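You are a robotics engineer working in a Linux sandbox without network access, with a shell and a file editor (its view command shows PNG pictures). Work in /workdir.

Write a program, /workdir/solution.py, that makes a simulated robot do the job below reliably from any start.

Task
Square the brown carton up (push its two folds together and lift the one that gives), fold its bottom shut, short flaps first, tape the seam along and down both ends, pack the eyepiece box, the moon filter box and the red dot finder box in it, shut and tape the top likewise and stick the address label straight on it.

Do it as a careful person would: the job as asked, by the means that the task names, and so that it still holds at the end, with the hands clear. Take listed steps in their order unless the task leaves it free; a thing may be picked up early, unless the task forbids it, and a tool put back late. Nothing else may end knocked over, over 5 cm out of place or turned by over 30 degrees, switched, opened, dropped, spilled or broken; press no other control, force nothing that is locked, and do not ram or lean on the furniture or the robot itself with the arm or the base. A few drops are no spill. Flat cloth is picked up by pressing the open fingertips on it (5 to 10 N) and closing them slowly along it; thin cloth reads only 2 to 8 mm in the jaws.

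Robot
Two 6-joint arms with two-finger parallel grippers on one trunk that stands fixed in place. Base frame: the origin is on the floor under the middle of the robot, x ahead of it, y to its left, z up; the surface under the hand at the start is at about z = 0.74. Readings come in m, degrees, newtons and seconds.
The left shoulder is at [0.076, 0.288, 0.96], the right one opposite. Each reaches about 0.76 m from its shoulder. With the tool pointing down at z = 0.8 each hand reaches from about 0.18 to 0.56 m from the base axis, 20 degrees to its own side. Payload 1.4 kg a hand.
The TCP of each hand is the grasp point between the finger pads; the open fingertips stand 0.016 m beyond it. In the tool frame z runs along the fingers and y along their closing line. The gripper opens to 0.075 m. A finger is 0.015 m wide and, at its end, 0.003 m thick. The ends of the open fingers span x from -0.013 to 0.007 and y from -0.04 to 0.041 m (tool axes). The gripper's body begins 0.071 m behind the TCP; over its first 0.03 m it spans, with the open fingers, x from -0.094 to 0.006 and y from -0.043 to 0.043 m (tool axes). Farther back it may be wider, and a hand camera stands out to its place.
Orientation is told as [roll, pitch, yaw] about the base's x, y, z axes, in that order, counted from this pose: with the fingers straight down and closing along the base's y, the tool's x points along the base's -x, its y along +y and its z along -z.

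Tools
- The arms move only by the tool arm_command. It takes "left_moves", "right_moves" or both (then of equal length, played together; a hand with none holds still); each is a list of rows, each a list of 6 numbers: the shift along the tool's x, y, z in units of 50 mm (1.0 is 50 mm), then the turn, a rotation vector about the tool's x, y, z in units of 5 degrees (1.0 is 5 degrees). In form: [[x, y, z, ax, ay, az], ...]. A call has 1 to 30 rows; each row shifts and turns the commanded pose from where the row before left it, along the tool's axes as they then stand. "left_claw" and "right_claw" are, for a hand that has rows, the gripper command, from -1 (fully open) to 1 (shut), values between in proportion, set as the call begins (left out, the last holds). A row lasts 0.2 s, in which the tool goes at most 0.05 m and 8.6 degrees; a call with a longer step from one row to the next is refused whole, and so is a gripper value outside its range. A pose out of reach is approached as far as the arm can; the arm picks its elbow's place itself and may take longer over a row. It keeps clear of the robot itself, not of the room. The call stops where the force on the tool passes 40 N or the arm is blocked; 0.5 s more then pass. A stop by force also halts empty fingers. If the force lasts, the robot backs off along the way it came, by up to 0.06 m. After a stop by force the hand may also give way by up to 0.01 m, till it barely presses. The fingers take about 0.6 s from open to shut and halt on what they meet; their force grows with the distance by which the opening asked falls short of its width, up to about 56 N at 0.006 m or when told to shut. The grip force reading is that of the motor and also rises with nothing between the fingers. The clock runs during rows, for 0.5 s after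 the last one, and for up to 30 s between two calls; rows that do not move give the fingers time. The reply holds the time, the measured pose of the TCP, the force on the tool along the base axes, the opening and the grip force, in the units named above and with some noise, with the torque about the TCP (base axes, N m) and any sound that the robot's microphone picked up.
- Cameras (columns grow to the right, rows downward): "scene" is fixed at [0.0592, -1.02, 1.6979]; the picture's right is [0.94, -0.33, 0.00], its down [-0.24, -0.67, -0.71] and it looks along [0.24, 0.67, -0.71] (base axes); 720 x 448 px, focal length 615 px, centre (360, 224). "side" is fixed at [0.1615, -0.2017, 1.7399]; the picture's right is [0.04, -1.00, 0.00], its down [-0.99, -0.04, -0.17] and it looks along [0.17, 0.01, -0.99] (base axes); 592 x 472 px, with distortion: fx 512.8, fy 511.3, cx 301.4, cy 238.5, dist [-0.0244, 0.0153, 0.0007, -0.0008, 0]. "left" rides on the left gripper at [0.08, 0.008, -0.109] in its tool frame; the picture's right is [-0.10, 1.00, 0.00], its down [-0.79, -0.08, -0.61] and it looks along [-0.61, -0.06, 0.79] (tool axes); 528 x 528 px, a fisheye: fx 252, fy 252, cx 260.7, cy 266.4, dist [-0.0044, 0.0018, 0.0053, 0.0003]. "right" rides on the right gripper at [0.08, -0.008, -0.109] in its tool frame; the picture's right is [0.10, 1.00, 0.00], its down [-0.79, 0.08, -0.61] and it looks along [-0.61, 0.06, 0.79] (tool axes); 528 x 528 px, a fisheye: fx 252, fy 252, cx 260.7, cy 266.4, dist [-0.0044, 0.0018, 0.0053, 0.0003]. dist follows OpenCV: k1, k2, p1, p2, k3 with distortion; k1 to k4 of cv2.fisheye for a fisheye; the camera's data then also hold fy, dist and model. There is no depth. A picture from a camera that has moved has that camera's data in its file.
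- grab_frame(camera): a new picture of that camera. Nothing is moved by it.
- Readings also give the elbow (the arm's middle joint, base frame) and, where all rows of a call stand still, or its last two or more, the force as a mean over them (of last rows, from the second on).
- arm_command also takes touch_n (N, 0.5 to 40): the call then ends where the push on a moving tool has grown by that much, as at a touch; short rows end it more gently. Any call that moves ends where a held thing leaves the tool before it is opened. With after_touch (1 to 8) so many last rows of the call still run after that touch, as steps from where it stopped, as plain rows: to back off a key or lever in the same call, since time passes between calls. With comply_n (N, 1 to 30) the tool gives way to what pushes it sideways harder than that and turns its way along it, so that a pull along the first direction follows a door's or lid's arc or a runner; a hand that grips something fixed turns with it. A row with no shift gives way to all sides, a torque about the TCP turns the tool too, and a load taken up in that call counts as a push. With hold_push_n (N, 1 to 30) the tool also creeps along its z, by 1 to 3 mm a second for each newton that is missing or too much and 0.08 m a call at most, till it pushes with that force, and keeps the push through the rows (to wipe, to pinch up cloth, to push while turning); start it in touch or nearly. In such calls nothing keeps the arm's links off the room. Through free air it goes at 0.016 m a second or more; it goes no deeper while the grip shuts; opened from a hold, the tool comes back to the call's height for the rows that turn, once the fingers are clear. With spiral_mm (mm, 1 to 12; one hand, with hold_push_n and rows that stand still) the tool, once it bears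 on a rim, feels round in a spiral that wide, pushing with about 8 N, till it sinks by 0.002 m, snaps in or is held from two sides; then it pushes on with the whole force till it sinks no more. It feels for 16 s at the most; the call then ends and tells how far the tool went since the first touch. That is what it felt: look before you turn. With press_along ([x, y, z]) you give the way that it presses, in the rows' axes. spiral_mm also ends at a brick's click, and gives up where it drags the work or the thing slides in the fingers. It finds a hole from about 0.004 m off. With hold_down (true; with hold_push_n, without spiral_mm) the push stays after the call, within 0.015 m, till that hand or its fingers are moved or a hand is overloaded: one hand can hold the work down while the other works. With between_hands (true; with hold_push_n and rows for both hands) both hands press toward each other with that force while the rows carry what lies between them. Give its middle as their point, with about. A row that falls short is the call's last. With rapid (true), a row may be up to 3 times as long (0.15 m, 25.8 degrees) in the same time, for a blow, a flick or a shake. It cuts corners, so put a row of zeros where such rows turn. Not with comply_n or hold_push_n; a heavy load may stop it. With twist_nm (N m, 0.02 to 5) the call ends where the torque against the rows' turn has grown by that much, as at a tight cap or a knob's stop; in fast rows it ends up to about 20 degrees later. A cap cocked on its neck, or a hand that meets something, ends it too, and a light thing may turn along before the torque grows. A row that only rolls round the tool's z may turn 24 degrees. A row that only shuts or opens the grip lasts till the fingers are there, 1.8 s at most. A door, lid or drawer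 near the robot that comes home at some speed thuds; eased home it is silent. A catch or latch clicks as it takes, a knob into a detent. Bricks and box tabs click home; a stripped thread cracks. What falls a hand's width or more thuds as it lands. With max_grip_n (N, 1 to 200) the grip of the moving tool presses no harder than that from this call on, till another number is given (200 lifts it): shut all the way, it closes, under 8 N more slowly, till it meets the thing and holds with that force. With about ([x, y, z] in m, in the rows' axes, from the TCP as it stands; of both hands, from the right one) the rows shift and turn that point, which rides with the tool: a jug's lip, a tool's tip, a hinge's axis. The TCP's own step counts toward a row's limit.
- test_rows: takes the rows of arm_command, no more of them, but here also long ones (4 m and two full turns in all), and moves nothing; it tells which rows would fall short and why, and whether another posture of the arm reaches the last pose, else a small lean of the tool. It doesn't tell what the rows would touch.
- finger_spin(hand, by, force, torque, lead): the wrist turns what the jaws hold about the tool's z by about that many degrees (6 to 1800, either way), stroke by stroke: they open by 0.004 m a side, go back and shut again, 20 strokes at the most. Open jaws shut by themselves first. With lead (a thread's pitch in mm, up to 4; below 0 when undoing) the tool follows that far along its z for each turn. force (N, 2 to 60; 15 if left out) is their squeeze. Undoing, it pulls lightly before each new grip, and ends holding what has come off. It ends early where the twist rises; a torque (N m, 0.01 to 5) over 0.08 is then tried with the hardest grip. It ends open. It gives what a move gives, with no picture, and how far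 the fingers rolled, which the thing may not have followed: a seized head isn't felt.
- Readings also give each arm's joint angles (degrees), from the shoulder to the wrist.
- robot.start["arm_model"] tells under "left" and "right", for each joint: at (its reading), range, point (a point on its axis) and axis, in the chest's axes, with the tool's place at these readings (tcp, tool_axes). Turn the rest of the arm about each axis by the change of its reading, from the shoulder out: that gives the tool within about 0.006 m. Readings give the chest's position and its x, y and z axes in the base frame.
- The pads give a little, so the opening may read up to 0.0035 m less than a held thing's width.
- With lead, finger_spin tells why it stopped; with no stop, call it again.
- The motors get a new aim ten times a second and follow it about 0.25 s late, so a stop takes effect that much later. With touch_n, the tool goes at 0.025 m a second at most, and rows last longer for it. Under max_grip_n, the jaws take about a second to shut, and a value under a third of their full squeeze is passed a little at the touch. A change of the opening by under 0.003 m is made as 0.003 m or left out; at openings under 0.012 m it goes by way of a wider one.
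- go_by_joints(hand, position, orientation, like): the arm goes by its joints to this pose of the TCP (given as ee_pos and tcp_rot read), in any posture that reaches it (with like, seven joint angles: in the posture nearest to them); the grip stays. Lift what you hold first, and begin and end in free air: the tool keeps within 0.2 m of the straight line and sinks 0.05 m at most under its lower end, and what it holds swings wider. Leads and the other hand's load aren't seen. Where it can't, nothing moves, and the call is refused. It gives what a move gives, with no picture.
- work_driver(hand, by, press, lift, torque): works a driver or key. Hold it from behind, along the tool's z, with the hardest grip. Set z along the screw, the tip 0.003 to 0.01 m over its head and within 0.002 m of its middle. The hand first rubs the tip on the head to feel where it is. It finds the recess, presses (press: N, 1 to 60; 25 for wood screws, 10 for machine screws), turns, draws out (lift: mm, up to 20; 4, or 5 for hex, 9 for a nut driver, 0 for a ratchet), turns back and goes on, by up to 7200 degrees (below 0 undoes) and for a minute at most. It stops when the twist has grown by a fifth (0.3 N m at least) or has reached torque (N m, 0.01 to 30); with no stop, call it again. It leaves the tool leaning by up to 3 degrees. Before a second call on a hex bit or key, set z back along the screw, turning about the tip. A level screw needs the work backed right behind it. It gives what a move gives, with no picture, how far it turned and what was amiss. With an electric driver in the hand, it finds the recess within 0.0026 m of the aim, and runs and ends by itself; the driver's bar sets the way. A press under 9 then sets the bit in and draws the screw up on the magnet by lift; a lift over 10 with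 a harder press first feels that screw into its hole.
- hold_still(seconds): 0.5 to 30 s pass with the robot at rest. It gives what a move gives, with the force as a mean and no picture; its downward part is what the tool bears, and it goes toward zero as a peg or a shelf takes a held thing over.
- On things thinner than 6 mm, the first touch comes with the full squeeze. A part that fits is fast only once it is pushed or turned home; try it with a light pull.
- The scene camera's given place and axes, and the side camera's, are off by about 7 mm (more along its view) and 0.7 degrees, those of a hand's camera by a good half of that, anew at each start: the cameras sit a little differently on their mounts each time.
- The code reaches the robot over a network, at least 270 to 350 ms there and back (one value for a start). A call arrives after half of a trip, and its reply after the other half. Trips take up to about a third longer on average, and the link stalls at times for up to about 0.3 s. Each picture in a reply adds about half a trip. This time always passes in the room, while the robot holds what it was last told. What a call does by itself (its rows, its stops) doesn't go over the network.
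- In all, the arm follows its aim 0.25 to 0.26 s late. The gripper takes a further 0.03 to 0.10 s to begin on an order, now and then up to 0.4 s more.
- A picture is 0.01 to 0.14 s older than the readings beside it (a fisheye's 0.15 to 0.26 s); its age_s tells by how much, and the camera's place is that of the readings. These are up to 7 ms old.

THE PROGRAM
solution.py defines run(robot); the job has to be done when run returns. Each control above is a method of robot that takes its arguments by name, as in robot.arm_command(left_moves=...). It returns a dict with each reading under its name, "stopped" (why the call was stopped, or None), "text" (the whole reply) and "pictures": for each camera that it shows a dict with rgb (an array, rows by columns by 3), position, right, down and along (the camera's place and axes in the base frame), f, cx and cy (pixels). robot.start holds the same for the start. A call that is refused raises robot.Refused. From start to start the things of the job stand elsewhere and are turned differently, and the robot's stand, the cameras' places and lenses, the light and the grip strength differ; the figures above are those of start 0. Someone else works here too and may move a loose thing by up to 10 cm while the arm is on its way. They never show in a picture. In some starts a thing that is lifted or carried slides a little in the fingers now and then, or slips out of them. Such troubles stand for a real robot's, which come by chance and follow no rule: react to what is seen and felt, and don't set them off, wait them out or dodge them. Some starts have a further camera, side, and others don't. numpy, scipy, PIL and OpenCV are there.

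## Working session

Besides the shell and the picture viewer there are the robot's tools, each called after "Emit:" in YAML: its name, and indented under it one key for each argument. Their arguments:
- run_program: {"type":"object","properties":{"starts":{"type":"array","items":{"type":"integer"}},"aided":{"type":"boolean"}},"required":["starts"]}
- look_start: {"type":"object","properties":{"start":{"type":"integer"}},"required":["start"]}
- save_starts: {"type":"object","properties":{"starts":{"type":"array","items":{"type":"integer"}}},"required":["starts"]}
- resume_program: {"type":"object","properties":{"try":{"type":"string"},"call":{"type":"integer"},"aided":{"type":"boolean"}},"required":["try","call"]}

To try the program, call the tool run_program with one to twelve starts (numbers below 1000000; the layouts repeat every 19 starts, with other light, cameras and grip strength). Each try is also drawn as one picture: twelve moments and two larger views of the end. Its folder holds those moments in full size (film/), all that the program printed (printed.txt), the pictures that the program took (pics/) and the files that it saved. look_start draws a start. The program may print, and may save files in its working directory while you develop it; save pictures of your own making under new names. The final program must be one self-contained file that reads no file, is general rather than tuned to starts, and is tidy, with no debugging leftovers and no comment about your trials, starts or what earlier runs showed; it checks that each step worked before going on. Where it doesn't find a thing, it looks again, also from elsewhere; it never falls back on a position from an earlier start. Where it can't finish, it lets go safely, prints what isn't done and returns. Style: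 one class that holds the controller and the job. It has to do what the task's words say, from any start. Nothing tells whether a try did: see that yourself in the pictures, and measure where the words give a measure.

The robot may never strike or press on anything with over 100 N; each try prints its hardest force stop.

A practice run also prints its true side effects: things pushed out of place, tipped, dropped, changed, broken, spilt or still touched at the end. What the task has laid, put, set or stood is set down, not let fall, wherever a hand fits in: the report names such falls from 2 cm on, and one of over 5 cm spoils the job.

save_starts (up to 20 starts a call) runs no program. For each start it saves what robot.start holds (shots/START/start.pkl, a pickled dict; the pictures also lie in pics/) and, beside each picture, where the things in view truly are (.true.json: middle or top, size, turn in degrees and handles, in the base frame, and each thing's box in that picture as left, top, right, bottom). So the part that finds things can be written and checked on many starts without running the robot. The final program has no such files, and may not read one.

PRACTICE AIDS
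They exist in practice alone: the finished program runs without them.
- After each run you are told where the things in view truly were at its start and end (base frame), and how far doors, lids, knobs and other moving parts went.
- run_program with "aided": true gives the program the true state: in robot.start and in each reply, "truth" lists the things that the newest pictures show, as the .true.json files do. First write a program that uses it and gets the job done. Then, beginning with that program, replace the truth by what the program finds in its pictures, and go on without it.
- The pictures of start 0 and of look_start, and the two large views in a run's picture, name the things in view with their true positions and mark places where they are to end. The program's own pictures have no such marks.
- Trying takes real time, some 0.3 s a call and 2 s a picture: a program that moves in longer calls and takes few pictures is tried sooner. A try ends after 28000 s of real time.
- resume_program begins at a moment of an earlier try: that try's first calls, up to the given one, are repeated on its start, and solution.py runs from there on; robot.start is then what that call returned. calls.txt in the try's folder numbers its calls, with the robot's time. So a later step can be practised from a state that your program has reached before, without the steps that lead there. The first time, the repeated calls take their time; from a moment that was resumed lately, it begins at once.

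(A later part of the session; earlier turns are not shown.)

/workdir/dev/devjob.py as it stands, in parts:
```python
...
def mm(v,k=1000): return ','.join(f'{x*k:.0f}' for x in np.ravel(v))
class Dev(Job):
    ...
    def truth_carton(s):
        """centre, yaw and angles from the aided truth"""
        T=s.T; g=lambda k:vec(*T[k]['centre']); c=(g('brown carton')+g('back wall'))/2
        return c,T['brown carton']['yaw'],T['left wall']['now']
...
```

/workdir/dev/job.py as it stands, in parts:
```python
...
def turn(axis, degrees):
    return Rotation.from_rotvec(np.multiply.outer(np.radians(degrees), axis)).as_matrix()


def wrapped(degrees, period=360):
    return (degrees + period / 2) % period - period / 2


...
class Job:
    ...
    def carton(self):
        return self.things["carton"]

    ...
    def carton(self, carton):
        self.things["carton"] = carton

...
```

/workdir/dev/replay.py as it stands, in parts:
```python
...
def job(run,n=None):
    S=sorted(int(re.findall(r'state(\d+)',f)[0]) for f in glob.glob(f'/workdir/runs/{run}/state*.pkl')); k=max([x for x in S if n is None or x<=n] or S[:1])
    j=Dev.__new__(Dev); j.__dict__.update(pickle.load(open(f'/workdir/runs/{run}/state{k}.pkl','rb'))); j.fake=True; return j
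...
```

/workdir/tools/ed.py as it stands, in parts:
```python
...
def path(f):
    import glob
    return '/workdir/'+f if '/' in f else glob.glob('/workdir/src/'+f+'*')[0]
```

```bash
cd /workdir; head -330 src/g_job.py
```

```text
    # ------------------------------------------------------------ choosing places

    def room(self, thing, *but):
        """The gap between the thing and the nearest other one, the table apart."""
        return distance(Outline(thing, 0.02).of(thing)[:, 0], self.boxes("table", *but)).min()

    def inside_edge(self, thing, along, across):
        """How far the given extent of the thing, along and across its yaw, stays from the table's front edge."""
        return thing.centre[0] - abs(along * cos(thing.yaw)) - abs(across * sin(thing.yaw)) - self.things["table"].centre[0]

    @staticmethod
    def rated(options, rate, most):
        """Of (cost, option) pairs, the one that costs least once what rate gives for its option is added."""
        best = (np.inf, None)
        for count, (cost, option) in enumerate(sorted(options, key=lambda pair: pair[0])):
            if cost > best[0] - 0.5 or count >= most * (1 if best[0] < cost + 8 else 4):
                break
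            best = min(best, (cost + rate(option), option), key=lambda pair: pair[0])
        return best

    def cheapest(self, options, rate, most=25):
        best = self.rated(options, rate, most)[1]
        if best is None:
            raise Unfinished("there is no place where the hands can get at the work")
        return best

    def best_way(self, ways, but=("carton",), beside=False):
        """The cheapest of several lists of reaches, planned."""
        return self.cheapest([(0, way) for way in ways], lambda way: self.plan(*way, but=but, beside=beside))

    def place_to_square(self):
        """Where the flat carton's folds are best to get at: where it lies, unless another place is much better."""
        carton, boxes, options = self.carton, self.boxes("carton"), [(-5, self.carton)]
        for x, y, yaw in itertools.product(np.arange(0.28, 0.53, 0.025), np.arange(-0.3, -0.08, 0.015), (-100, -90, -80)):
            there = carton.changed([0, 1, 3], (x, y, yaw))
            if self.inside_edge(there, 0.18, 0.05) > 0.02:
                options.append(((norm(there.centre - carton.centre) + abs(yaw - carton.yaw) * 0.002) / 0.05, there))

        def rate(there):
            lack = max(0.02 - self.room(there, "carton"), 0)
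            return plan(squaring(self.hands, there), boxes) + (lack / 0.008) ** 2 if lack < 0.018 else np.inf

        return self.cheapest(options, rate, 150)

    def station(self, height):
        """A place for the upright carton amid those where its seam can be taped."""
        options = []
        for x, y, yaw in itertools.product(np.arange(0.32, 0.57, 0.02), np.arange(-0.2, -0.01, 0.01), range(120, 142, 3)):
            carton = Thing(carton_parts, (x, y, height), yaw, shape=[90] + [0] * 8)
            aside = y + 0.115 - 0.008 * (yaw - 130) + 0.25 * (x - 0.4) - 0.7 * (STANDING - height)
            if abs(aside) < 0.07 and (inside := self.inside_edge(carton, 0.11, 0.08)) > -0.02:
                lack = np.hypot(max(0.07 - self.room(carton, "carton"), 0), max(0.01 - inside, 0))
                options.append(((lack / 0.02) ** 2 + (aside / 0.028) ** 2 + ((x - 0.42) / 0.06) ** 2 + ((yaw - 129) / 10) ** 2, carton))
        return self.cheapest(options, self.taping_cost, 12)

    # ------------------------------------------------------------ squaring the carton and standing it up

    def drag(self, target):
        reaches = dragging(self.hands, self.carton, target)
        self.begin(*self.best_way([reaches]))
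        self.carry_on(reaches, 1, 3)
        self.carry_on(reaches, 3, speed=STEADY)
        self.track(target)

    def push_folds(self, slant):
        """Pushes the carton's two folds together and lifts the one that gives."""
        def span():
            return norm(self.where(lifter, lifter.steps[4]) - self.where(stop, stop.steps[4]))

        stop, lifter = reaches = self.best_way([squaring(self.hands, self.carton, slant)])
        carton, along = self.carton, heading(self.carton.yaw)
        self.begin(*reaches)
        self.feel({reach: reach.steps[1] for reach in reaches})
        opened = self.carry_on(reaches, 2, 4) and span() > norm(np.subtract(*folds(carton))) - 0.8 * OVERLAP
        if opened:
            for reach in reaches:
                reach.bias += along * dot(self.where(reach, reach.steps[4]) - reach.steps[4].point, along)
            self.carry_on(reaches, 4, 8, 0.06, rest=3)
            before = span()
            opened = self.carry_on(reaches, 8, 12, 0.07) and (0.012 if carton.state[CORNER] < 30 else -0.02) < before - span() < 0.05
        if opened:
            self.carry_on(reaches, 12, None, 0.08, rest=3)
            self.withdraw({LEFT: 0.005 * Z, RIGHT: 0.15 * along})
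            carton = carton.changed(slice(2), (carton.centre + self.where(stop, stop.steps[4]) - folds(carton)[0])[:2])
        else:
            self.follow({reach: [reach.steps[4]._replace(force=ZERO)] for reach in reaches}, 0.07)
        self.withdraw({LEFT: 0.02 * Z - 0.02 * along, RIGHT: 0.02 * Z + 0.02 * along})
        self.track(*(lying(carton, corner) for corner in np.arange(2, 68, 5)[::-1 if opened else 1]))

    def overbend(self):
        """Takes the walls so far past square that they spring back to about square."""
        reaches = self.best_way([overbending(self.hands, self.carton)])
        self.begin(*reaches)
        self.carry_on(reaches, 1, 3)
        self.carry_on(reaches, 3, 7, 0.06)
        self.carry_on(reaches, 7, 10, 0.12)
        self.call("hold_still", seconds=8 if self.carton.state[CORNER] > 70 else 3)
        self.carry_on(reaches, 10, speed=STEADY)
        self.track(*(lying(self.carton, corner) for corner in range(88, 30, -5)))

    def square(self):
        for slant in (-7, -11, -3):
            for _ in range(3 if self.carton.state[CORNER] < 15 else 0):
                target = self.place_to_square()
                if target is self.carton:
                    break
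                self.drag(target)
            if self.carton.state[CORNER] < 52:
                self.push_folds(slant)
            if 52 <= self.carton.state[CORNER] < 81:
                self.overbend()
            if self.carton.state[CORNER] >= 81:
                return
        if self.carton.state[CORNER] < 76:
            raise Unfinished("the carton could not be squared")

    def swing(self, cartons, pivot):
        """Carries the carton, between two fingertips, through these poses and lets go."""
        def span():
            return norm(np.subtract(*(self.where(reach, reach.steps[1]) for reach in reaches)))

        reaches = self.best_way([squeezing(self.hands, cartons, pivot, follow) for follow in (1, 0.7, 0.4)])
        self.begin(*reaches)
        self.settle({reach: reach.steps[0] for reach in reaches})
        self.carry_on(reaches, 1, 3)
        self.feel({reach: reach.steps[2] for reach in reaches})
        held = span()
        for index in range(3, len(cartons) + 2):
            if not self.carry_on(reaches, index, index + 1, 0.07) or span() < held - 0.025:
                break
        self.follow({reach: [reach.steps[index]._replace(force=ZERO)] for reach in reaches})
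        self.withdraw({reach.hand.name: -0.03 * reach.steps[index].way for reach in reaches})

    def taping_cost(self, carton):
        return sum(plan(way, self.boxes("carton")) for way in taping(self.hands, carton))

    def shift(self, target):
        """Shifts the upright carton as far towards the target as the hands can take it in one go."""
        def poses(share):
            return [between(self.carton, target, part) for part in np.linspace(0, share, 4)]

        share = self.cheapest([(12 * (1 - share), share) for share in (1, 0.7, 0.5, 0.3)], lambda share: min(
            plan(squeezing(self.hands, poses(share), ZERO, follow), self.boxes("carton")) for follow in (1, 0.4)))
        self.swing(poses(share), ZERO)
        self.track(poses(share)[-1])

    def bring_to_station(self):
        for _ in range(4):
            if (cost := self.taping_cost(self.carton)) < 7:
                return
            station = self.station(self.carton.centre[2])
            if cost < self.taping_cost(station) + 4:
                return
            self.shift(station)
        raise Unfinished("the carton could not be brought to where it can be taped")

    def raisings(self, start, end):
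        """Ways to take the lying carton by its upper long flap and to stand it up, each after what it costs."""
        swept = [box for carton in raising(start, end, 0) for box in carton.boxes]
        return [((bend / 6) ** 2, [pinching(self.hands[name], raising(start, end, bend), NEAR, aside), waiting(self.hands[OTHER[name]], swept)])
                for bend, aside, name in itertools.product((0, 5, 9, 14), (0, -0.05, 0.05), HANDS)]

    def stand_up(self, choose_place):
        """Stands the lying carton at a place with the end up that faces the robot."""
        if not self.lies():
            return
        start, station = self.carton, choose_place()
        end = start.changed(slice(6), station.state[:6]).changed(3, station.yaw - 180)
        holder, idle = self.cheapest(self.raisings(self.carton, end), lambda way: self.plan(*way, but=["carton"]))
        self.begin(holder, idle)
        self.settle({holder: holder.steps[0]})
        self.settle({holder: holder.steps[1]})
        self.grip(holder.hand.set(0), 35)
        self.carry_on([holder], 2, -2, STEADY)
        self.settle({holder: holder.steps[-2]})
        self.grip(holder.hand)
        self.carry_on([holder], -1, speed=STEADY)
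        self.track(end.changed(3, station.yaw), scans=() if end.state[FLAPS + 4] else [(CORNER, range(70, 111, 3))], instead=start)
        if self.lies():
            raise Unfinished("the carton did not stand up")

    def lies(self):
        return self.carton.state[5] == 90

    def lay_down(self):
        """Lays the carton, which stands on its top flaps, on a long wall with those flaps towards the robot."""
        if self.lies():
            return
        standing, station = self.carton, self.packing_place()
        start = Thing(carton_parts, self.carton.centre, self.carton.yaw - 180, 0, 180, [90] + [0] * 4 + [90] * 4)
        boxes, options = self.boxes("carton"), []
        pivot, upright = vec(0, 0.035, -0.02), start.changed(slice(6), station.state[:6] - 180 * np.eye(6)[3])
        for x, y, yaw in itertools.product(np.arange(0.46, 0.59, 0.015), np.arange(-0.24, -0.03, 0.02), (-90, -80, -70, -60)):
            end = start.changed(slice(6), (x, y, GROUND + WIDTH / 2, yaw, 0, 90))
            if self.inside_edge(end, 0.105, 0.126) > 0.01:
                options.append((((x - 0.48) / 0.03) ** 2 + ((y - start.centre[1]) / 0.07) ** 2 + ((yaw + 75) / 20) ** 2, end))

        def rate(end):
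            poses = laying(start, end)
            lack = max(0.03 - min(self.room(pose, "carton") for pose in poses[1::2]), 0)
            cost = (lack / 0.008) ** 2 + (plan(squeezing(self.hands, poses, pivot, 0.7), boxes) if lack < 0.022 else np.inf)
            return cost + min(plan(way, boxes) + bend for bend, way in self.raisings(end, upright)[::6]) if cost < FEASIBLE else np.inf

        end = self.rated(options, rate, 30)[1]
        if end:
            self.swing(laying(start, end), pivot)
            self.track(end, instead=standing)
        else:
            self.shift(self.station(STANDING))
        if not self.lies():
            raise Unfinished("the carton does not lie yet")

    # ------------------------------------------------------------ flaps

    def bend(self, ways, seconds):
        """Takes the fingertips round with their flaps, harder where those lag, and after some seconds back again."""
        reaches = self.best_way(ways)
        folds = [reach for reach in reaches if isinstance(reach, Fold)]
        self.begin(*reaches)
        self.settle({reach: reach.steps[1] for reach in reaches})
        angles, goal, wall = [np.mean([fold.start for fold in folds])], folds[0].goal, self.carton.boxes[folds[0].flap].axes
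        lead = angles[0] - 8
        while angles[-1] < goal - 4 and (len(angles) < 7 or angles[-1] > angles[-6] + 5):
            lead = min(lead + 16, angles[-1] + 16, goal)
            steps = {reach: reach.step(lead) for reach in reaches}
            if not self.follow({reach: [step] for reach, step in steps.items()}, 0.06):
                break
            tips = {reach: self.where(reach, step) - FLEX * step.force for reach, step in steps.items()}
            shift = sum(tips[reach] - reach.point for reach in reaches if reach not in folds) * np.ones(3) @ wall[:, 1] * wall[:, 1]
            angles.append(np.mean([fold.angle(tips[fold] - shift) for fold in folds]))
            for reach in reaches:
                miss = (reach.step(angles[-1]).point - tips[reach]) @ wall
                reach.bias = np.clip(reach.bias + wall @ (miss * (0.7, 0.5, 0.25)), -0.04, 0.04)
            for fold in folds:
                fold.effort = np.clip(fold.effort + 0.1 * (lead - angles[-1]), -1, 5)
        self.call("hold_still", seconds=seconds)
        for reach in reaches:
            reach.bias = ZERO
        back = np.linspace(angles[-1], 0.45 * angles[-1], 5)
        self.follow({reach: [*(reach.step(angle, 0.003) for angle in back), reach.step(back[-1], 0.02, 0.02)] for reach in reaches}, STEADY)
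        rest, flaps = (0.52 + 0.025 * seconds) * angles[-1], [fold.flap for fold in folds]
        self.track(flaps_at(self.carton, flaps, rest),
                   scans=[(FLAPS + flap, np.arange(min(angles[0], rest - 20), rest + 21, 4)) for flap in flaps])

    def grip(self, hand, force=200):
        """Opens or shuts a hand where it stands and returns the opening that it reaches."""
        self.hands[hand.name] = hand
        claw = 1 if hand.held else 1 - 2 * hand.width / OPEN
        self.call("arm_command", **{f"{hand.name}_moves": [[0] * 6] * 4, f"{hand.name}_claw": claw}, max_grip_n=force)
        return self.reading[f"{hand.name}_grip_width"]

    def fold(self, flaps, least, seconds):
        """Folds each of the flaps that is not yet at the least angle."""
        for flap in flaps:
            if self.carton.state[FLAPS + flap] < least:
                self.bend([folding(self.hands, self.carton, name, flap) for name in HANDS], seconds)
                self.check_flaps([flap], least)

    def check_flaps(self, flaps, least):
        if min(self.carton.state[FLAPS + flap] for flap in flaps) < least:
            raise Unfinished("a flap sprang back")

    def fold_short_flaps(self):
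        self.fold(ENDS, 30, 0.5)
        self.bend([overfolding(self.hands, self.carton)], 4)
        self.check_flaps(ENDS, 72)

    def fold_long_flaps(self):
        self.fold((FAR, NEAR), 39, 2)

    # ------------------------------------------------------------ taking things and putting them down

    def take(self, name, hand, ways, width, weight=0.0, force=200):
        """Finds a thing, takes it in the best of the ways that there are for it, and lifts it."""
        self.find(name, hand)
        self.park(OTHER[hand])
        reach, = self.best_way([[way] for way in ways(self.things[name])], [name], beside=True)
        above, around = reach.steps[:2]
        self.begin(reach)
        self.settle({reach: above})
        if not self.stayed(name, hand):
            raise Unfinished(f"the {name} is no longer where it was")
        self.follow({reach: [around._replace(point=around.point + 0.012 * Z)]}, STEADY)
        self.settle({reach: around})
        arm = self.arm(hand)
        if abs(self.grip(reach.hand.set(width, in_tool(self.things[name], arm.tcp, arm.axes), weight), force) - width) > 0.007:
            self.grip(reach.hand)
            self.follow({reach: [above]}, STEADY)
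            raise Unfinished(f"the fingers missed the {name}")
        self.load = Load(name, hand, self.things.pop(name), reach.hand.width)
        self.follow({reach: [above]}, 0.06)

    def set_down(self, reach, opening):
        """Lowers the load from the last step of the reach, which is just above its place, and lets go."""
        holding, last = reach.hand, reach.steps[-1]
        self.hands[holding.name] = holding.set(holding.width, holding.held)
        self.follow({reach: [last._replace(point=last.point - HOVER * Z)]})
        self.grip(holding.set(opening))
        self.things[self.load.name], self.load = holding.held.posed(last.point - HOVER * Z, last.twist).changed([4, 5], 0), None
        self.follow({reach: reach.steps[::-1]}, 0.12)

    def put(self, target):
        reach = placing(self.hands[self.load.hand], [raised(target, 0.06), raised(target, HOVER)])
        self.begin(reach)
        self.settle({reach: reach.steps[0]})
        self.carry_on([reach], 1, speed=STEADY)
        self.set_down(reach, self.load.opening)

    def park(self, *names):
        self.begin(*self.best_way([[waiting(self.hands[name]) for name in names]], (), len(names) == 1))

    # ------------------------------------------------------------ packing

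    def stowing_cost(self, name, carton, side, grip):
        box, boxes = Thing(solid, ZERO, shape=GOODS[name][0]), self.boxes(name, "carton") + carton.boxes
        holding = self.hands[LEFT].set(box.state[6] + 0.006, in_tool(box, *box_grip(box, *grip)))
        return self.rated(stowing(holding, carton, side, *STOWAGE[name]), lambda reach: plan([reach], boxes), 8)[0]

    def box_ways(self, boxes, costs):
        """Ways to take a box, given in one or more poses, with each of the grips, whose further costs are given."""
        for (grip, cost), flip in itertools.product(costs.items(), (0, 180)):
            reach = taking(self.hands[LEFT].set(boxes[0].state[6] + 0.012), [box.changed(3, box.yaw + flip) for box in boxes],
                           box_grip(boxes[0], *grip))
            reach.dislike += cost
            yield reach

    def taking_cost(self, name, boxes, costs, carton):
        return min(plan([way], self.boxes(name, "carton") + carton.boxes) for way in self.box_ways(boxes, costs))
```

```bash
cd /workdir; tail -n +331 src/g_job.py
```

```text
    def packing_place(self):
        """A place for the open carton where the left hand can reach its floor and, if possible, the goods beside it."""
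        station, options = flaps_at(self.station(RESTING), range(4, 8), 90), []
        for x, y, yaw in itertools.product(np.arange(0.3, 0.53, 0.02), np.arange(-0.21, 0.02, 0.02), range(105, 156, 10)):
            carton = station.changed([0, 1, 3], (x, y, yaw))
            beyond = max(np.hypot(x - 0.06, y - 0.3) - 0.49, 0)
            if beyond < 0.1 and self.inside_edge(carton, 0.11, 0.08) > -0.01 and (room := self.room(carton, "carton")) > 0.025:
                options.append(((beyond / 0.035) ** 2 + (max(0.08 - room, 0) / 0.02) ** 2 + (norm(carton.centre - station.centre) / 0.1) ** 2, carton))

        def rate(carton):
            costs = {grip: self.stowing_cost("red dot finder box", carton, far_side(carton), grip) for grip in STOWING_GRIPS}
            taking_costs = [self.taking_cost(name, [self.things[name]], dict.fromkeys(costs, 0), carton) for name in GOODS]
            return 2 * min(costs.values()) + np.minimum(taking_costs, 6).sum() + plan(squeezing(self.hands, [carton], ZERO, 1), self.boxes("carton"))

        return self.cheapest(options, rate)

    def restage(self, name, costs):
        """Moves a box to a free place on the table from which it can be taken for stowing."""
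        box, options = self.things[name], []
        for x, y, yaw in itertools.product(np.arange(0.26, 0.5, 0.03), np.arange(0.1, 0.42, 0.03), range(-90, 91, 30)):
            there = box.changed(slice(4), (x, y, TABLE + box.state[8] / 2, box.yaw + yaw))
            if self.inside_edge(there, 0.02, 0.05) > 0.02 and self.room(there, name) > 0.03:
                options.append(((norm(there.centre - box.centre) / 0.15) ** 2 + (yaw / 90) ** 2, there))
        leans = {(lean, box.state[7] / 2): (lean / 30) ** 2 for lean in range(-45, 31, 15)}
        there = self.cheapest(options, lambda there: self.taking_cost(name, [there], costs, self.carton)
                              + self.taking_cost(name, [box, there], leans, self.carton))
        self.take(name, LEFT, lambda box: self.box_ways([box, there], leans), box.state[6], force=35)
        self.put(there)

    def stow(self, name):
        width, side = GOODS[name][0][0], far_side(self.carton)
        costs = {grip: self.stowing_cost(name, self.carton, side, grip) for grip in STOWING_GRIPS}
        if self.taking_cost(name, [self.things[name]], costs, self.carton) > min(costs.values()) + 7:
            self.restage(name, costs)
        self.take(name, LEFT, lambda box: self.box_ways([box], costs), width, force=35)
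        reach = self.cheapest(stowing(self.hands[LEFT], self.carton, side, *STOWAGE[name]), lambda reach: self.plan(reach, beside=True))
        self.begin(reach)
        self.settle({reach: reach.steps[0]})
        if not self.stayed("carton", LEFT):
            raise Unfinished("the carton is no longer where it was")
        self.settle({reach: reach.steps[1]}, STEADY)
        self.carry_on([reach], 2, speed=0.06)
        if self.where(reach, reach.steps[2])[2] > reach.steps[2].point[2] + 0.025:
            self.follow({reach: reach.steps[1::-1]}, STEADY)
            raise Unfinished(f"the {name} caught on its way into the carton")
        self.set_down(reach, width + 0.006)
        self.things.pop(name)
        self.track(self.carton, sides={LEFT: SIDES[LEFT]})

    # ------------------------------------------------------------ taping

    def gun_rest(self):
        """A place near the gun's own where it lies turned so that it can be taken for taping."""
        home, options = self.gun_home or self.things["gun"], []
        for x, y, yaw in itertools.product(np.arange(-0.09, 0.03, 0.02), np.arange(-0.02, 0.09, 0.02), range(35, 76, 10)):
            gun = home.changed([0, 1, 3], (*(home.centre[:2] + (x, y)), yaw))
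            if self.inside_edge(gun, 0, 0) > 0.06:
                options.append(((max(0.12 - self.room(gun, "gun"), 0) / 0.03) ** 2 + (np.hypot(x, y - 0.02) / 0.05) ** 2, gun))
        boxes = self.boxes("gun")
        return self.cheapest(options, lambda gun: sum(plan(self.gun_ways([gun], grip), boxes) for grip in (TURNING_GRIP, TAPING_GRIP)), 60)

    def gun_ways(self, guns, grip):
        return [taking(self.hands[RIGHT].set(GUN_OPENING), guns, grip)]

    def take_gun(self, grip, *targets):
        self.take("gun", RIGHT, lambda gun: self.gun_ways([gun, *targets], grip), HANDLE, GUN_WEIGHT)
        self.gun_home = self.gun_home or self.load.origin

    def move_gun(self, target):
        self.take_gun(TURNING_GRIP, target)
        self.put(target)

    def return_gun(self):
        if self.gun_home:
            self.move_gun(self.gun_home)
            self.find("gun", RIGHT)
            gun = self.things["gun"]
            if norm(gun.centre - self.gun_home.centre) > 0.025 or abs(wrapped(gun.yaw - self.gun_home.yaw)) > 15:
                raise Unfinished("the gun is not back in its place")

    def line_up(self, *guns):
        """Looks along the seam at the gun, and makes up for how far its roller truly is to one side."""
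        arm, held, holding, across = self.arm(RIGHT), self.held(RIGHT), self.hands[RIGHT], heading(self.carton.yaw + 90)
        roller, spread = held.centre + held.axes @ ROLLER, vec(0.012, 0.012, 0.008, 3, 3, 3)
        gun = Thing(partial(placed, held.boxes, -roller, np.eye(3)), roller, colour="red")
        self.face(roller + 0.04 * Z, {LEFT: heading(self.carton.yaw) + 0.8 * Z}, 0.2)
        self.hands[RIGHT] = holding.set(holding.width)
        sight = self.glance([LEFT])
        self.hands[RIGHT] = holding
        carton = sight.locate([self.carton], (0.014, 0.014, 0), others=gun.boxes)[0]
        gun = sight.locate([gun], (0.03, 0.03, 0), spread, carton.boxes)[0]
        (carton, gun), scores = sight.fit([carton, gun], [ON_TABLE, spread], reaches=(3, 2, 2))
        if min(scores) > 0.3:
            error = (gun.centre - carton.centre) @ carton.axes[:, 1] - (roller - self.carton.centre) @ across
            for reach in guns:
                reach.at = (roller + error * across - arm.tcp) @ arm.axes
        return carton, gun, scores, roller

    def roll(self, gun, steps, speed=GENTLE, rest=0):
        """Rolls the gun through the steps and steers it back onto the seam after each."""
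        across = heading(self.carton.yaw + 90)
        for step in steps:
            self.follow({gun: [step]}, speed, 0.7 * np.outer(across, across), rest)

    def roll_onto_top(self, gun, below, above):
        """Feels for the wall at the step below its edge, and rolls round that edge, higher each time it catches."""
        seam = heading(self.carton.yaw)
        self.roll(gun, [below], 0.07)
        start = self.where(gun, below)
        gun.bias = gun.bias + seam * dot(start - below.point, seam)
        for lift in range(4):
            self.follow({gun: [above._replace(point=above.point + lift * (0.005 * Z + 0.003 * seam))]}, 0.03)
            if dot(self.where(gun, above) - start, seam) > 0.011:
                return
        raise Unfinished("the gun's roller caught on an edge")

    def roll_off_top(self, gun, edge):
        """Rolls on till the roller drops off the top, and takes its last place there for the edge."""
        seam, top = heading(self.carton.yaw), self.where(gun, edge)
        for shift in np.arange(-0.016, 0.05, 0.011):
            self.roll(gun, [edge._replace(point=edge.point + shift * seam)])
            if self.where(gun, edge)[2] < top[2] - 0.008:
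                miss = top + FLEX * 6 * Z - edge.point
                gun.bias = gun.bias + seam * dot(miss, seam) + Z * miss[2]
                return
            top = self.where(gun, edge)
        raise Unfinished("the gun's roller did not get off the top")

    def lay_tape(self):
        (gun, astride), (onward, beside) = stages = taping(self.hands, self.carton)
        for reaches in stages:
            self.plan(*reaches, but=["carton"])
        seam = heading(self.carton.yaw)
        self.begin(gun, astride)
        self.settle({gun: gun.steps[0]})
        self.line_up(gun, onward)
        self.begin(astride)
        self.settle({gun: gun.steps[1], astride: astride.steps[0]}, STEADY)
        self.carry_on([astride], 1, 2, 0.06)
        self.hands[LEFT] = astride.hand.set(0.054)
        self.carry_on([astride], 2)
        self.carton, self.sounds, free = flaps_at(self.carton, range(4), 90), "", gun.bias
        self.roll(gun, gun.steps[2:3], rest=3)
        self.roll(gun, gun.steps[3:5])
        self.roll_onto_top(gun, *gun.steps[5:7])
        self.roll(gun, gun.steps[7:])
        if "rip" not in self.sounds or norm(self.where(gun, gun.steps[-1]) - gun.steps[-1].point) > 0.04:
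            raise Unfinished("the tape did not get onto the top")
        self.follow({astride: astride.steps[::-1]}, 0.12)
        self.line_up(onward)
        self.begin(beside)
        onward.bias = gun.bias + seam * dot(free - gun.bias, seam)
        self.roll(onward, onward.steps[1:4], 0.07)
        self.settle({beside: beside.steps[3]}, STEADY, 0.005)
        self.carry_on([beside], 4, speed=STEADY)
        self.roll_off_top(onward, onward.steps[4])
        self.roll(onward, onward.steps[5:8])
        self.carry_on([onward], 8, 10)
        self.carry_on([onward], 10, speed=STEADY)
        self.follow({beside: beside.steps[:1:-1]}, 0.12)

    def taped(self):
        """Whether the tape shows along the seam and down the end where it was cut."""
        shut = flaps_at(self.carton, range(4), 90)
        sight = self.track(shut, scans=[(FLAPS + flap, range(90, 39, -10)) for flap in (FAR, NEAR)],
                           sides={**SIDES, LEFT: heading(shut.yaw) + 0.7 * Z}, away=0.25)
        spots = [(along, LID, Z) for along in np.linspace(-0.09, 0.09, 7)]
        spots += [(LENGTH / 2 + PLY, LID - down, X) for down in (0.015, 0.025, 0.035)]
        for along, up, normal in spots:
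            points = self.carton.centre + vec(*[(along, across, up) for across in (-0.011, 0.011, -0.046, 0.046)]) @ self.carton.axes.T
            if sight.redder(points[:2], points[2:], self.carton.axes @ normal) < 0.2:
                return False
        self.carton = flaps_at(self.carton, range(4), 90)
        return True

    def tape(self):
        if self.carton.state[FLAPS + FAR] == 90 and self.taped():
            return
        self.fold_long_flaps()
        self.bring_to_station()
        if plan(self.gun_ways([self.things["gun"]], TAPING_GRIP), self.boxes("gun")) > 8:
            self.move_gun(self.gun_rest())
        self.take_gun(TAPING_GRIP)
        self.lay_tape()
        self.put(self.load.origin)
        if not self.taped():
            raise Unfinished("the tape does not run all the way")

    # ------------------------------------------------------------ labelling

    def label_place(self, aside):
        """The label on the top, along the seam and mostly on one flap."""
        return Thing(solid, self.carton.centre + self.carton.axes @ vec(0, aside, LID + LABEL[2]), self.carton.yaw + 90, shape=LABEL, colour="white")

    def label_way(self):
        """The best grip on the label and the best side of the seam for it."""
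        def rate(option):
            return (plan([peeling(self.hands[LEFT], self.things["feeder"], option[0])], self.boxes("feeder"))
                    + plan([labelling(self.hands[LEFT], self.label_place(option[1]), option[0])], self.boxes()))

        return self.cheapest([((azimuth / 25) ** 2, (label_grip(azimuth, flip), aside))
                              for azimuth in range(-60, 46, 15) for flip in (0, 180) for aside in (0.024, -0.024)], rate, 32)

    def shows_label(self, label, sight):
        spots = label.centre + vec(*itertools.product((-0.025, 0, 0.025), (-0.01, 0.015, 0.04), [0.001])) @ label.axes.T
        return sight.share(spots, "white", self.boxes("feeder", "carton")) > 0.3

    def peel_label(self, grip):
        feeder = self.things["feeder"]
        peeler, = self.best_way([[peeling(self.hands[LEFT], feeder, grip)]], ["feeder"], beside=True)
        self.begin(peeler)
        self.settle({peeler: peeler.steps[0]})
        if not self.stayed("feeder", LEFT):
            raise Unfinished("the label feeder is no longer where it was")
        self.settle({peeler: peeler.steps[1]})
        label = Thing(solid, ZERO, shape=LABEL, colour="white")
        self.grip(peeler.hand.set(0, in_tool(label, PINCH - TIP * grip[:, 2], grip)))
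        self.load = Load("label", LEFT, self.held(LEFT), 0.02)
        self.carry_on([peeler], 2)

    def held(self, hand):
        """The thing in the hand, where it is now."""
        arm, held = self.arm(hand), self.hands[hand].held
        return held.posed(arm.tcp + arm.axes @ held.centre, arm.axes @ held.axes)

    def press(self, label, places):
        """Presses on the label at these places along it, and stays on the last."""
        presser, = self.best_way([[pressing(self.hands[RIGHT], label, places, 8)]], beside=True)
        self.begin(presser)
        self.carry_on([presser], 1, -1)

    def hover_label(self, goal, grip):
        layer, = self.best_way([[labelling(self.hands[LEFT], goal, grip)]], ())
        layer.hand = self.hands[LEFT]
        self.begin(layer)
        return layer

    def stick_label(self):
        self.park(RIGHT)
        self.find("feeder", LEFT)
        grip, aside = self.label_way()
        self.peel_label(grip)
        self.hover_label(self.label_place(aside), grip)
        if self.shows_label(self.things["feeder"], self.track(self.carton, sides={RIGHT: SIDES[RIGHT]})):
            self.grip(self.hands[LEFT].set(0.02))
            self.load = None
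            raise Unfinished("the label stayed on its feeder")
        goal = self.label_place(aside)
        layer = self.hover_label(goal, grip)
        self.settle({layer: layer.steps[0]})
        layer.axes = turn(Z, wrapped(goal.yaw - self.held(LEFT).yaw, 180)) @ layer.axes
        self.carry_on([layer], 1, 4)
        self.press(goal, (0.045, 0.026, 0.007))
        self.grip(layer.hand.set(0.014))
        layer.hand, self.load = self.hands[LEFT], None
        self.carry_on([layer], 4, 5)
        self.carry_on([layer], 5, speed=STEADY)
        self.withdraw({RIGHT: 0.02 * Z})
        self.park(LEFT)
        self.press(goal, (-0.012, -0.03, -0.047))
        self.withdraw({RIGHT: 0.04 * Z})

    def check_label(self):
        sight = self.track(self.carton)
        label, score = sight.locate([self.label_place(0)], (0.05, 0.05, 20))
        if score < 0.45 or abs(wrapped(label.yaw - self.carton.yaw - 90, 180)) > 5:
            raise Unfinished("the label is not straight on the carton")

    # ------------------------------------------------------------ the whole job

    def let_go(self):
        """Takes the hands off the work and puts a load back where it came from."""
        self.withdraw({name: 0.035 * Z - 0.02 * self.arm(name).axes[:, 2] for name in HANDS})
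        if self.load:
            self.put(self.load.origin)

    def steps(self):
        def shutting(end):
            return [(f"fold the short {end} flaps", self.fold_short_flaps), (f"fold the long {end} flaps", self.fold_long_flaps),
                    (f"tape the {end}", self.tape)]

        return [("find the things", self.survey), ("square the carton up", self.square),
                ("stand it bottom up", partial(self.stand_up, partial(self.station, STANDING))), *shutting("bottom"),
                ("lay it down", self.lay_down), ("stand it on its bottom", partial(self.stand_up, self.packing_place)),
                *((f"pack the {name}", partial(self.stow, name)) for name in STOWAGE),
                ("bring it to where it can be taped", self.bring_to_station), *shutting("top"),
                ("put the tape gun back", self.return_gun), ("stick the label on", self.stick_label),
                ("check the label", self.check_label), ("take the hands away", partial(self.park, *HANDS))]

    def do(self, words, step):
        """Tries a step till it works, a few times at most and each time in another way, and says whether it did."""
        self.failed = ()
        for attempt in range(5):
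            try:
                self.begun = ()
                if attempt and "carton" in self.things:
                    self.track(self.carton)
                step()
                return True
            except Unfinished as trouble:
                print(f"Trying to {words}: {trouble}.")
            self.failed += self.begun
            with contextlib.suppress(Unfinished):
                self.let_go()
        return False

    def run(self):
        steps = self.steps()
        while steps and self.do(*steps[0]):
            del steps[0]
        if steps:
            with contextlib.suppress(Unfinished):
                self.park(*HANDS)
            print("Not done: " + "; ".join(words for words, _ in steps) + ".")


def run(robot):
    Job(robot).run()
```

```bash
cd /workdir; cat dev/devjob.py; cat dev/replay.py; cat dev/wrapper.py; cat tools/ed.py; cat tools/s.sh; ls dev tools
```

```text
"""Development wrapper: logging, saved views, checkpoints."""
import sys, os, pickle, time, json
sys.path.insert(0,'/workdir/dev')
from job import *
np.set_printoptions(precision=3,suppress=True,linewidth=200)
def mm(v,k=1000): return ','.join(f'{x*k:.0f}' for x in np.ravel(v))
class Dev(Job):
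    def __init__(s,robot):
        s.fake=type(robot).__name__=='Fake'; s.n=0; s.T={}; s.last={}; s.t0=time.process_time(); s.w0=time.time(); s.stage=None; s.scores=[]
        s.resumed=robot.start.get('time',1)>0.01 and os.path.exists('/workdir/dev/resume.txt')
        if s.resumed:
            tr,n=open('/workdir/dev/resume.txt').read().split(); s.__dict__.update(pickle.load(open(f'/workdir/runs/{tr}/state{n}.pkl','rb'))); s.robot=robot; s.last={}
            s.fake=type(robot).__name__=='Fake'; s.t0=time.process_time(); s.w0=time.time()
            if 'left_ee_pos' in robot.start: s.reading=robot.start
            [s.__dict__.setdefault(k,v) for k,v in dict(load=None,begun=(),failed=()).items()]
        else: super().__init__(robot)
        s.absorb(s.reading); s.changes()
    def absorb(s,r):
        s.seen=[]
        for t in r.get('truth') or []: k=t['name'].replace('brown carton ',''); s.T[k]=t; s.seen.append(k)
    def call(s,control,**k):
        r=super().call(control,**k); s.n+=1; s.absorb(r)
        if not s.fake:
            with open('log.pkl','ab') as f: pickle.dump((s.n,control,dict(s.aim),{k:v for k,v in r.items() if k!='pictures'}),f)
            if control=='arm_command':
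                s.note(s.state(),False)
                for l in r['text'].split('\n'):
                    if not l.startswith(('time','left_','right_','chest','left joints allow','right joints allow','stops so far')): s.note('     > '+l[:200],'rip' not in l)
        return r
    def note(s,txt,show=True):
        if show and (s.fake or txt.startswith(('UNFIN','CRASH','  label'))): print(txt)
        if not s.fake:
            with open('trace.txt','a') as f: f.write(txt+'\n')
    def caller(s):
        f=sys._getframe(1); o=[]
        while f: o.append(f.f_code.co_name); f=f.f_back
        return [n for n in o if n not in('caller','state','call','move','follow','carry_on','<genexpr>','withdraw','begin','approach','<dictcomp>')][0][:6]
    def state(s):
        o=f'[{s.n}] {s.reading["time"]:.0f} {s.caller()}'
        for h in HANDS:
            a=s.arm(h); e=forward(h,s.read_joints(h)).tcp-forward(h,s.aim[h]).tcp
            o+=f' |{h[0]} {mm(a.tcp)} e{mm(e)} F{mm(s.reading[h+"_force"],1)} w{s.reading[h+"_grip_width"]*1000:.0f}'
        for h in HANDS:
            H=s.hands[h].held; nm=H and (H.parts is gun_parts and 'red tape gun' or H.colour is None and 'address label' or [k for k,v in GOODS.items() if v[1]==H.colour][:1] and [k for k,v in GOODS.items() if v[1]==H.colour][0])
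            if nm and nm in s.seen:
                a=s.arm(h); t=s.T[nm]; o+=' held '+mm((vec(*t['centre'])-a.tcp)@a.axes-H.centre)
                if 'handles' in t: o+=' hd '+mm((vec(*t['handles'][0])-a.tcp)@a.axes-H.centre-H.axes@vec(-.093,-.018,0))
        return o+' '+s.changes()
    def changes(s):
        o=[]
        for k in s.seen:
            t=s.T[k]
            if k in('inside','back wall') or 'centre' not in t: continue
            v=(round(t['now']),) if 'now' in t else (*[round(x*1000) for x in t['centre']],round(t.get('yaw',0)),t.get('tilt',0))
            n='W' if k.endswith('wall') else (k[0]+k.split()[1][0].upper() if 'now' in t else {'brown carton':'C','red tape gun':'G'}.get(k,k[:5]))
            key=n if n=='W' else k
            if key not in s.last: s.last[key]=v
            if max(abs(a-b) for a,b in zip(v,s.last[key]))>1: o.append(n+'='+','.join(map(str,v))); s.last[key]=v
        return ' '.join(o)
    def view(s,camera):
        v=super().view(camera)
        if not s.fake:
            os.makedirs('my',exist_ok=True); p=dict(s.reading['pictures'][camera]); cv2.imwrite(f'my/{s.n:03d}_{camera}.png',p.pop('rgb')[...,::-1])
            pickle.dump((p,v.joints,v.readings,{k:s.T[k] for k in s.seen},s.things),open(f'my/{s.n:03d}_{camera}.pkl','wb'))
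        return v
    def mark(s,stage):
        s.stage=stage; s.note(f'== {s.n} {stage} t={s.reading["time"]:.0f} cpu={time.process_time()-s.t0:.0f} wall={time.time()-s.w0:.0f}')
        s.save()
    def save(s):
        if s.fake and isinstance(s.stage,int): os.makedirs('/tmp/dry',exist_ok=True); pickle.dump(s,open(f'/tmp/dry/{s.robot.n}_{s.stage}.pkl','wb'))
        if not s.fake: pickle.dump({k:({a:b for a,b in v.items() if a!='pictures'} if k=='reading' else v) for k,v in s.__dict__.items() if k not in('robot','located')},open(f'state{s.n}.pkl','wb'))
    def truth_carton(s):
        """centre, yaw and angles from the aided truth"""
        T=s.T; g=lambda k:vec(*T[k]['centre']); c=(g('brown carton')+g('back wall'))/2
        return c,T['brown carton']['yaw'],T['left wall']['now']
    def track(s,*g,**k):
        if s.fake:
            s.carton=g[0]; s.look(g[0].centre+.03*Z,k.get('sides',SIDES),k.get('away',.21)); return
        s.scores=[]
        try: return super().track(*g,**k)
        finally:
            try:
                c,yaw,W=s.truth_carton(); t=s.carton; fl={k[0]+k.split()[1][0].upper():round(v['now']) for k,v in s.T.items() if 'flap' in k and abs(v['now'])>4}
                s.note(f'  track {s.n} sc{mm(s.scores,100)} at {mm(t.centre)} y{t.yaw:.0f} err {mm(t.centre-c)} y{wrapped(t.yaw-yaw,180):.1f} W{t.state[6]:.0f}/{W:.0f} fl {mm(t.state[7:11],1)} {fl} guess {mm(t.centre-g[0].centre)} y{t.yaw-g[0].yaw:.0f}')
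            except Exception as e: s.note(f'  track ? {e!r}')
            s.save()
    def find(s,name,hand):
        if s.fake: s.look(s.things[name].centre,{hand:SIDES[hand]},.17); return
        try: super().find(name,hand)
        finally: s.cmp('find',name); s.save()
    def stayed(s,name,hand):
        if s.fake: return True
        r=super().stayed(name,hand); s.cmp(f'stayed {r}',name); return r
    def cmp(s,what,name):
        t=s.things[name]; T=s.T.get({'gun':'red tape gun','feeder':'address label'}.get(name,name))
        s.note(f'  {what} {s.n} {name[:4]} sc{s.located[1]*100:.0f} at {mm(t.centre)} y{t.yaw:.0f}'+(f' err {mm(t.centre-T["centre"])} y{wrapped(t.yaw-T["yaw"],180):.1f}' if T else ''))
    def grip(s,hand,*a):
        r=super().grip(hand,*a)
        if s.fake and hand.held: s.reading[hand.name+'_grip_width']=r=hand.width
        return r
    def check_hold(s):
        if not s.fake: super().check_hold()
    def find_carton(s,*a):
        r=super().find_carton(*a); s.scores.append(r[1]); return r
    def sight(s,views):
        t=super().sight(views); loc=t.locate
        def locate(*a,**k): r=loc(*a,**k); s.located=r; return r
        t.locate=locate; return t
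    def taped(s):
        if s.fake: s.track(s.carton); return True
        red=Sight.redder; L=[]
        def spy(*a): L.append(red(*a)); return 1
        Sight.redder=spy; c=s.carton
        try: super().taped()
        finally: Sight.redder=red
        s.note('  taped '+mm(L,100)); return min(L)>.2
    def shows_label(s,label,sight):
        if s.fake: return False
        r=super().shows_label(label,sight); s.note(f'  shows {r}'); return r
    def check_label(s):
        if s.fake: return
        try: super().check_label()
        finally:
            t=s.T['address label'] if 'address label' in s.T else None; l,sc=s.located
            s.note(f'  label sc{sc:.2f} skew {wrapped(l.yaw-s.carton.yaw-90,180):.1f} at {mm((l.centre-s.carton.centre)@s.carton.axes)}'+(f' true skew {wrapped(t["yaw"]-s.T["brown carton"]["yaw"]-90,180):.1f} z{mm(t["foot_top_z"])}' if t else ''))
    def survey(s):
        if s.fake:
            s.things.update(pickle.load(open('/workdir/dev/layouts.pkl','rb'))[s.robot.n%19]); c=s.things['sign'].centre+vec(-.385,.63,0)
            s.things.update(table=Thing(table_parts,c),wall=Thing(wall_parts,c)); return
        try: super().survey()
        finally:
            o='  survey'
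            for k,n in(('eyepiece box',)*2,('gun','red tape gun'),('feeder','address label')):
                if n in s.T and k in s.things: o+=f' {k[:3]} {mm(s.things[k].centre[:2]-s.T[n]["centre"][:2])} y{wrapped(s.things[k].yaw-s.T[n]["yaw"],180):.0f}'
            if 'carton' in s.things: o+=f' car {mm((s.carton.centre-s.truth_carton()[0])[:2])} sign {mm(s.things["sign"].centre[:2])}'
            s.note(o)
    def begin(s,*reaches):
        d=lambda r:'-' if r.axes is None else f'{r.hand.name[0]}{r.cost:.1f}/t{np.degrees(np.arccos(-r.axes[2,2])):.0f}a{np.degrees(np.arctan2(-r.axes[1,2],-r.axes[0,2])):.0f}c{np.degrees(np.arctan2(r.axes[1,0],r.axes[0,0])):.0f}'
        s.note(f'  {s.n} {s.caller()} '+' '.join(map(d,reaches)),99>max(r.cost for r in reaches)>(4 if s.fake else 7))
        super().begin(*reaches)
    def face(s,*a):
        n=s.n; super().face(*a)
        if s.n==n: s.note(f'UNFIN no look {n} {s.caller()}')
    def follow(s,steps,*a,**k):
        if s.fake: steps={r:[x._replace(force=ZERO) for x in (p[:1] if s.caller()=='push_f' and len(p)==2 else p)] for r,p in steps.items()}
        return super().follow(steps,*a,**k)
    def go(s,first=None,last=99):
        """steps by index, from the one after the saved stage"""
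        S=s.steps(); first=(s.stage+1 if isinstance(s.stage,int) else 0) if first is None else first
        for i in range(first,min(last+1,len(S))):
            try:
                if not s.do(*S[i]): s.note(f'UNFINISHED {i} {S[i][0]}'); return False
            except Exception as e:
                import traceback; s.note(traceback.format_exc(),False); s.note(f'CRASH {i}: {e!r} at '+' < '.join(f'{f.name}:{f.lineno}' for f in traceback.extract_tb(e.__traceback__)[::-1][:4])); return False
            s.mark(i)
        return True
    def let_go(s):
        e=sys.exc_info()[1]; s.note(f'  let go at {s.n}',False)
        if not s.fake: print('   at',s.n)
        if s.fake: raise KeyError('dry')
        super().let_go()
    def swing(s,cartons,pivot):
        s.note(f'  swing to {mm(cartons[-1].centre)} y{cartons[-1].yaw:.0f}'); super().swing(cartons,pivot)
    def bend(s,ways,seconds):
        ang=Fold.angle
        def spy(f,p):
            a=ang(f,p)
            if not s.fake: s.note(f'[{s.n}]   est {a:.0f} eff {f.effort:.1f} bias {mm(f.bias@f.carton.boxes[f.flap].axes)}',False)
            return a
        Fold.angle=spy
        try: super().bend(ways,seconds)
        finally: Fold.angle=ang
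    def roll_onto_top(s,gun,a,b):
        try: super().roll_onto_top(gun,a,b)
        except Unfinished:
            if not s.fake: raise
    def roll_off_top(s,gun,e):
        if s.fake: return s.roll(gun,[e])
        try: super().roll_off_top(gun,e)
        finally: s.note(f'  edge {s.n} bias {mm(gun.bias@s.carton.axes)}',False)
    def true_roller(s):
        T=s.T; g=lambda k:vec(*T[k]['centre'])
        c=(g('brown carton')+g('back wall'))/2; x=unit((g('left wall')-g('right wall'))*(X+Y)); x*=np.sign(x[1]); A=np.column_stack([x,np.cross(Z,x),Z]); c[2]=s.carton.centre[2]
        G=s.held(RIGHT).axes; gc=g('red tape gun'); w=vec(*T['red tape gun']['handles'][0])-gc
        G=Rotation.align_vectors([unit(w)],[unit(G@vec(-.093,-.018,0))])[0].as_matrix()@G
        return (gc+G@ROLLER-c)@A
    def line_up(s,*guns):
        if s.fake: return s.face(s.where(guns[0],guns[0].steps[0])+.04*Z,{LEFT: heading(s.carton.yaw) + 0.8 * Z}, 0.2)
        s.save(); c,g,sc,r=super().line_up(*guns); b=(r-s.carton.centre)@s.carton.axes
        o=f'  lineup {s.n} sc{mm(sc,100)} seen {mm((g.centre-c.centre)@c.axes-b)} turn {mm(g.state[3:6],1)}'
        if 'red tape gun' in s.T: o+=f' true {mm(s.true_roller()-b)}'
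        s.note(o)
    def fix(s,i,v): s.carton=s.carton.changed(i,v)
"""offline access to the views that a run saved"""
import sys,glob,re; sys.path.insert(0,'/workdir/dev')
from devjob import *
from lab import overlay,grid
def job(run,n=None):
    S=sorted(int(re.findall(r'state(\d+)',f)[0]) for f in glob.glob(f'/workdir/runs/{run}/state*.pkl')); k=max([x for x in S if n is None or x<=n] or S[:1])
    j=Dev.__new__(Dev); j.__dict__.update(pickle.load(open(f'/workdir/runs/{run}/state{k}.pkl','rb'))); j.fake=True; return j
def load(run,calls):
    vs=[];T={};things=None
    for c in calls:
        for f in glob.glob(f'/workdir/runs/{run}/my/{c:03d}_*.pkl'):
            p,q,rd,t,things=pickle.load(open(f,'rb')); p['rgb']=cv2.imread(f[:-3]+'png')[...,::-1].copy(); v=View(f[:-4].split('_')[-1],p,q); v.readings=rd; vs.append(v); T.update(t)
    return vs,T,things
def looks(run): return [int(os.path.basename(f)[:3]) for f in sorted(glob.glob(f'/workdir/runs/{run}/my/*_scene.pkl'))]
import sys; sys.path.insert(0,'/workdir/dev')
from devjob import *
def run(robot):
    j=Dev(robot); j.go(); print('stage',j.stage,'calls',j.n,'cpu',round(time.process_time()-j.t0),'wall',round(time.time()-j.w0))
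"""helpers for editing src: swap(file, 'def name', new_text) replaces one def/class block"""
import re
def swap(f,head,new):
    p=path(f); L=open(p).read().split('\n')
    idx=[i for i,l in enumerate(L) if l.strip().startswith(head+'(') or l.strip().startswith(head+':')]; assert len(idx)==1,(head,idx)
    i=idx[0]; ind=len(L[i])-len(L[i].lstrip()); j=i+1
    while j<len(L) and (not L[j].strip() or len(L[j])-len(L[j].lstrip())>ind): j+=1
    while not L[j-1].strip(): j-=1
    while L[i-1].strip().startswith('@'): i-=1
    if not new.strip():
        while j<len(L) and not L[j].strip(): j+=1
    L[i:j]=new.strip('\n').split('\n') if new.strip() else []
    open(p,'w').write('\n'.join(L))
def sub(f,a,b,n=1):
    p=path(f); s=open(p).read(); assert s.count(a)>=1 and (n!=1 or s.count(a)==1),(a,s.count(a)); open(p,'w').write(s.replace(a,b))
def add(f,new): open(path(f),'a').write(new)
def path(f):
    import glob
    return '/workdir/'+f if '/' in f else glob.glob('/workdir/src/'+f+'*')[0]
#!/bin/sh
# s.sh RUN_start [FROM TO] : only the summary lines of a trace
awk -v a=${2:-0} -v b=${3:-9999} '{ if (match($0,/^\[[0-9]+\]/)) n=substr($0,2,RLENGTH-2)+0; else if (n>=a && n<=b) print }' /workdir/runs/$1/trace.txt | grep -v "heard: rip" | sed -E "s/'//g; s/: /:/g; s/ guess.*//; s/\{.*(lB|fB|bB|rB|lT|fT|bT|rT).*\}/&/; s/cpu.*//; s/  +/ /g" | cut -c1-${4:-130}
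dev:
__pycache__
build.py
core.py
devjob.py
dry.py
dryrun.py
faces.py
fake.py
flex.py
flipsearch.py
foldforce.py
foldstats.py
gaps.py
geo.py
holdsearch.py
hs2.py
job.py
lab.py
labelreach.py
layouts.pkl
maps.py
packstudy.py
pick.py
poses.py
replay.py
resume.txt
roller.py
steps.py
tapesearch.py
vis.py
world.py
wrapper.py

tools:
crop.py
dry.sh
ed.py
layouts.py
mm.py
mont.py
p.sh
s.sh
t.sh
tips.py
up.py
```

```bash
cd /workdir; cat > dev/goods.py <<'E'
"""where the goods truly lie in the carton at each stage: goods.py RUNPREFIX.."""
import sys,glob; sys.path.insert(0,'/workdir/dev')
from replay import *
for pre in sys.argv[1:]:
  for d in sorted(glob.glob(f'/workdir/runs/{pre}*')):
    if not os.path.exists(d+'/trace.txt'): continue
    run=os.path.basename(d)
    for n,st in re.findall(r'== (\d+) (\d+) ',open(d+'/trace.txt').read()):
        if int(st) in (8,9,10,11,12):
            j=job(run,int(n)); c,yaw,W=j.truth_carton(); A=turn(Z,j.carton.yaw+wrapped(yaw-j.carton.yaw,180)); o=''
            for k in GOODS:
                t=j.T[k]; p=(vec(*t['centre'])-c)@A
                if abs(p[0])<.11 and abs(p[1])<.08: o+=f" {k[:3]} {mm(p[:2])} z{(t['centre'][2]-TABLE)*1000:.0f} y{wrapped(t['yaw']-yaw,90):.0f} t{t.get('tilt',0)}"
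            print(run,st,o)
E
python dev/goods.py 072 071 070 069 | grep -v " 11 " | cut -c1-130
```

```text
072_start0 8  red -23,-22 z26 y-1 t8
072_start0 9  red -23,-22 z26 y-1 t8 eye 42,-35 z29 y5 t90
072_start0 10  red -23,-22 z26 y-1 t8 eye 42,-35 z29 y5 t90 moo -0,-32 z62 y9 t6
072_start0 12  red -23,-21 z26 y0 t7 eye 42,-35 z29 y6 t90 moo -1,-31 z61 y9 t6
072_start17 8  red -25,-12 z26 y-1 t9
072_start17 9  red -25,-12 z26 y-1 t9 eye 23,-24 z28 y0 t7
072_start17 10  red -25,-12 z26 y-1 t9 eye 23,-24 z28 y0 t7 moo 3,-24 z61 y3 t7
072_start17 12  red -25,-13 z26 y-1 t8 eye 21,-25 z28 y-1 t7 moo 3,-24 z61 y1 t7
072_start2 8  red -32,-13 z27 y1 t0
072_start2 9  red -32,-13 z27 y1 t0 eye 16,-27 z28 y1 t6
072_start2 10  red -32,-13 z27 y1 t0 eye 16,-27 z28 y1 t6 moo -0,-30 z61 y1 t4
072_start2 12  red -32,-14 z27 y1 t0 eye 16,-27 z28 y1 t6 moo -0,-30 z61 y1 t4
072_start7 8  red -25,-13 z27 y0 t9
072_start7 9  red -25,-13 z27 y0 t9 eye 22,-24 z28 y1 t7
072_start7 10  red -25,-13 z27 y0 t9 eye 22,-24 z28 y1 t7 moo 2,-23 z61 y6 t7
072_start7 12  red -26,-13 z27 y0 t8 eye 20,-24 z28 y0 t6 moo 3,-24 z61 y4 t6
071_start5 8  red -25,7 z26 y-3 t9
071_start5 9  red -26,6 z27 y-2 t7 eye 23,21 z28 y-2 t7
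071_start5 10  red -26,6 z27 y-2 t7 eye 23,21 z28 y-2 t7 moo -2,26 z61 y2 t5
071_start5 12  red -24,7 z26 y-2 t8 eye 23,21 z28 y-2 t7 moo -1,25 z61 y1 t6
```

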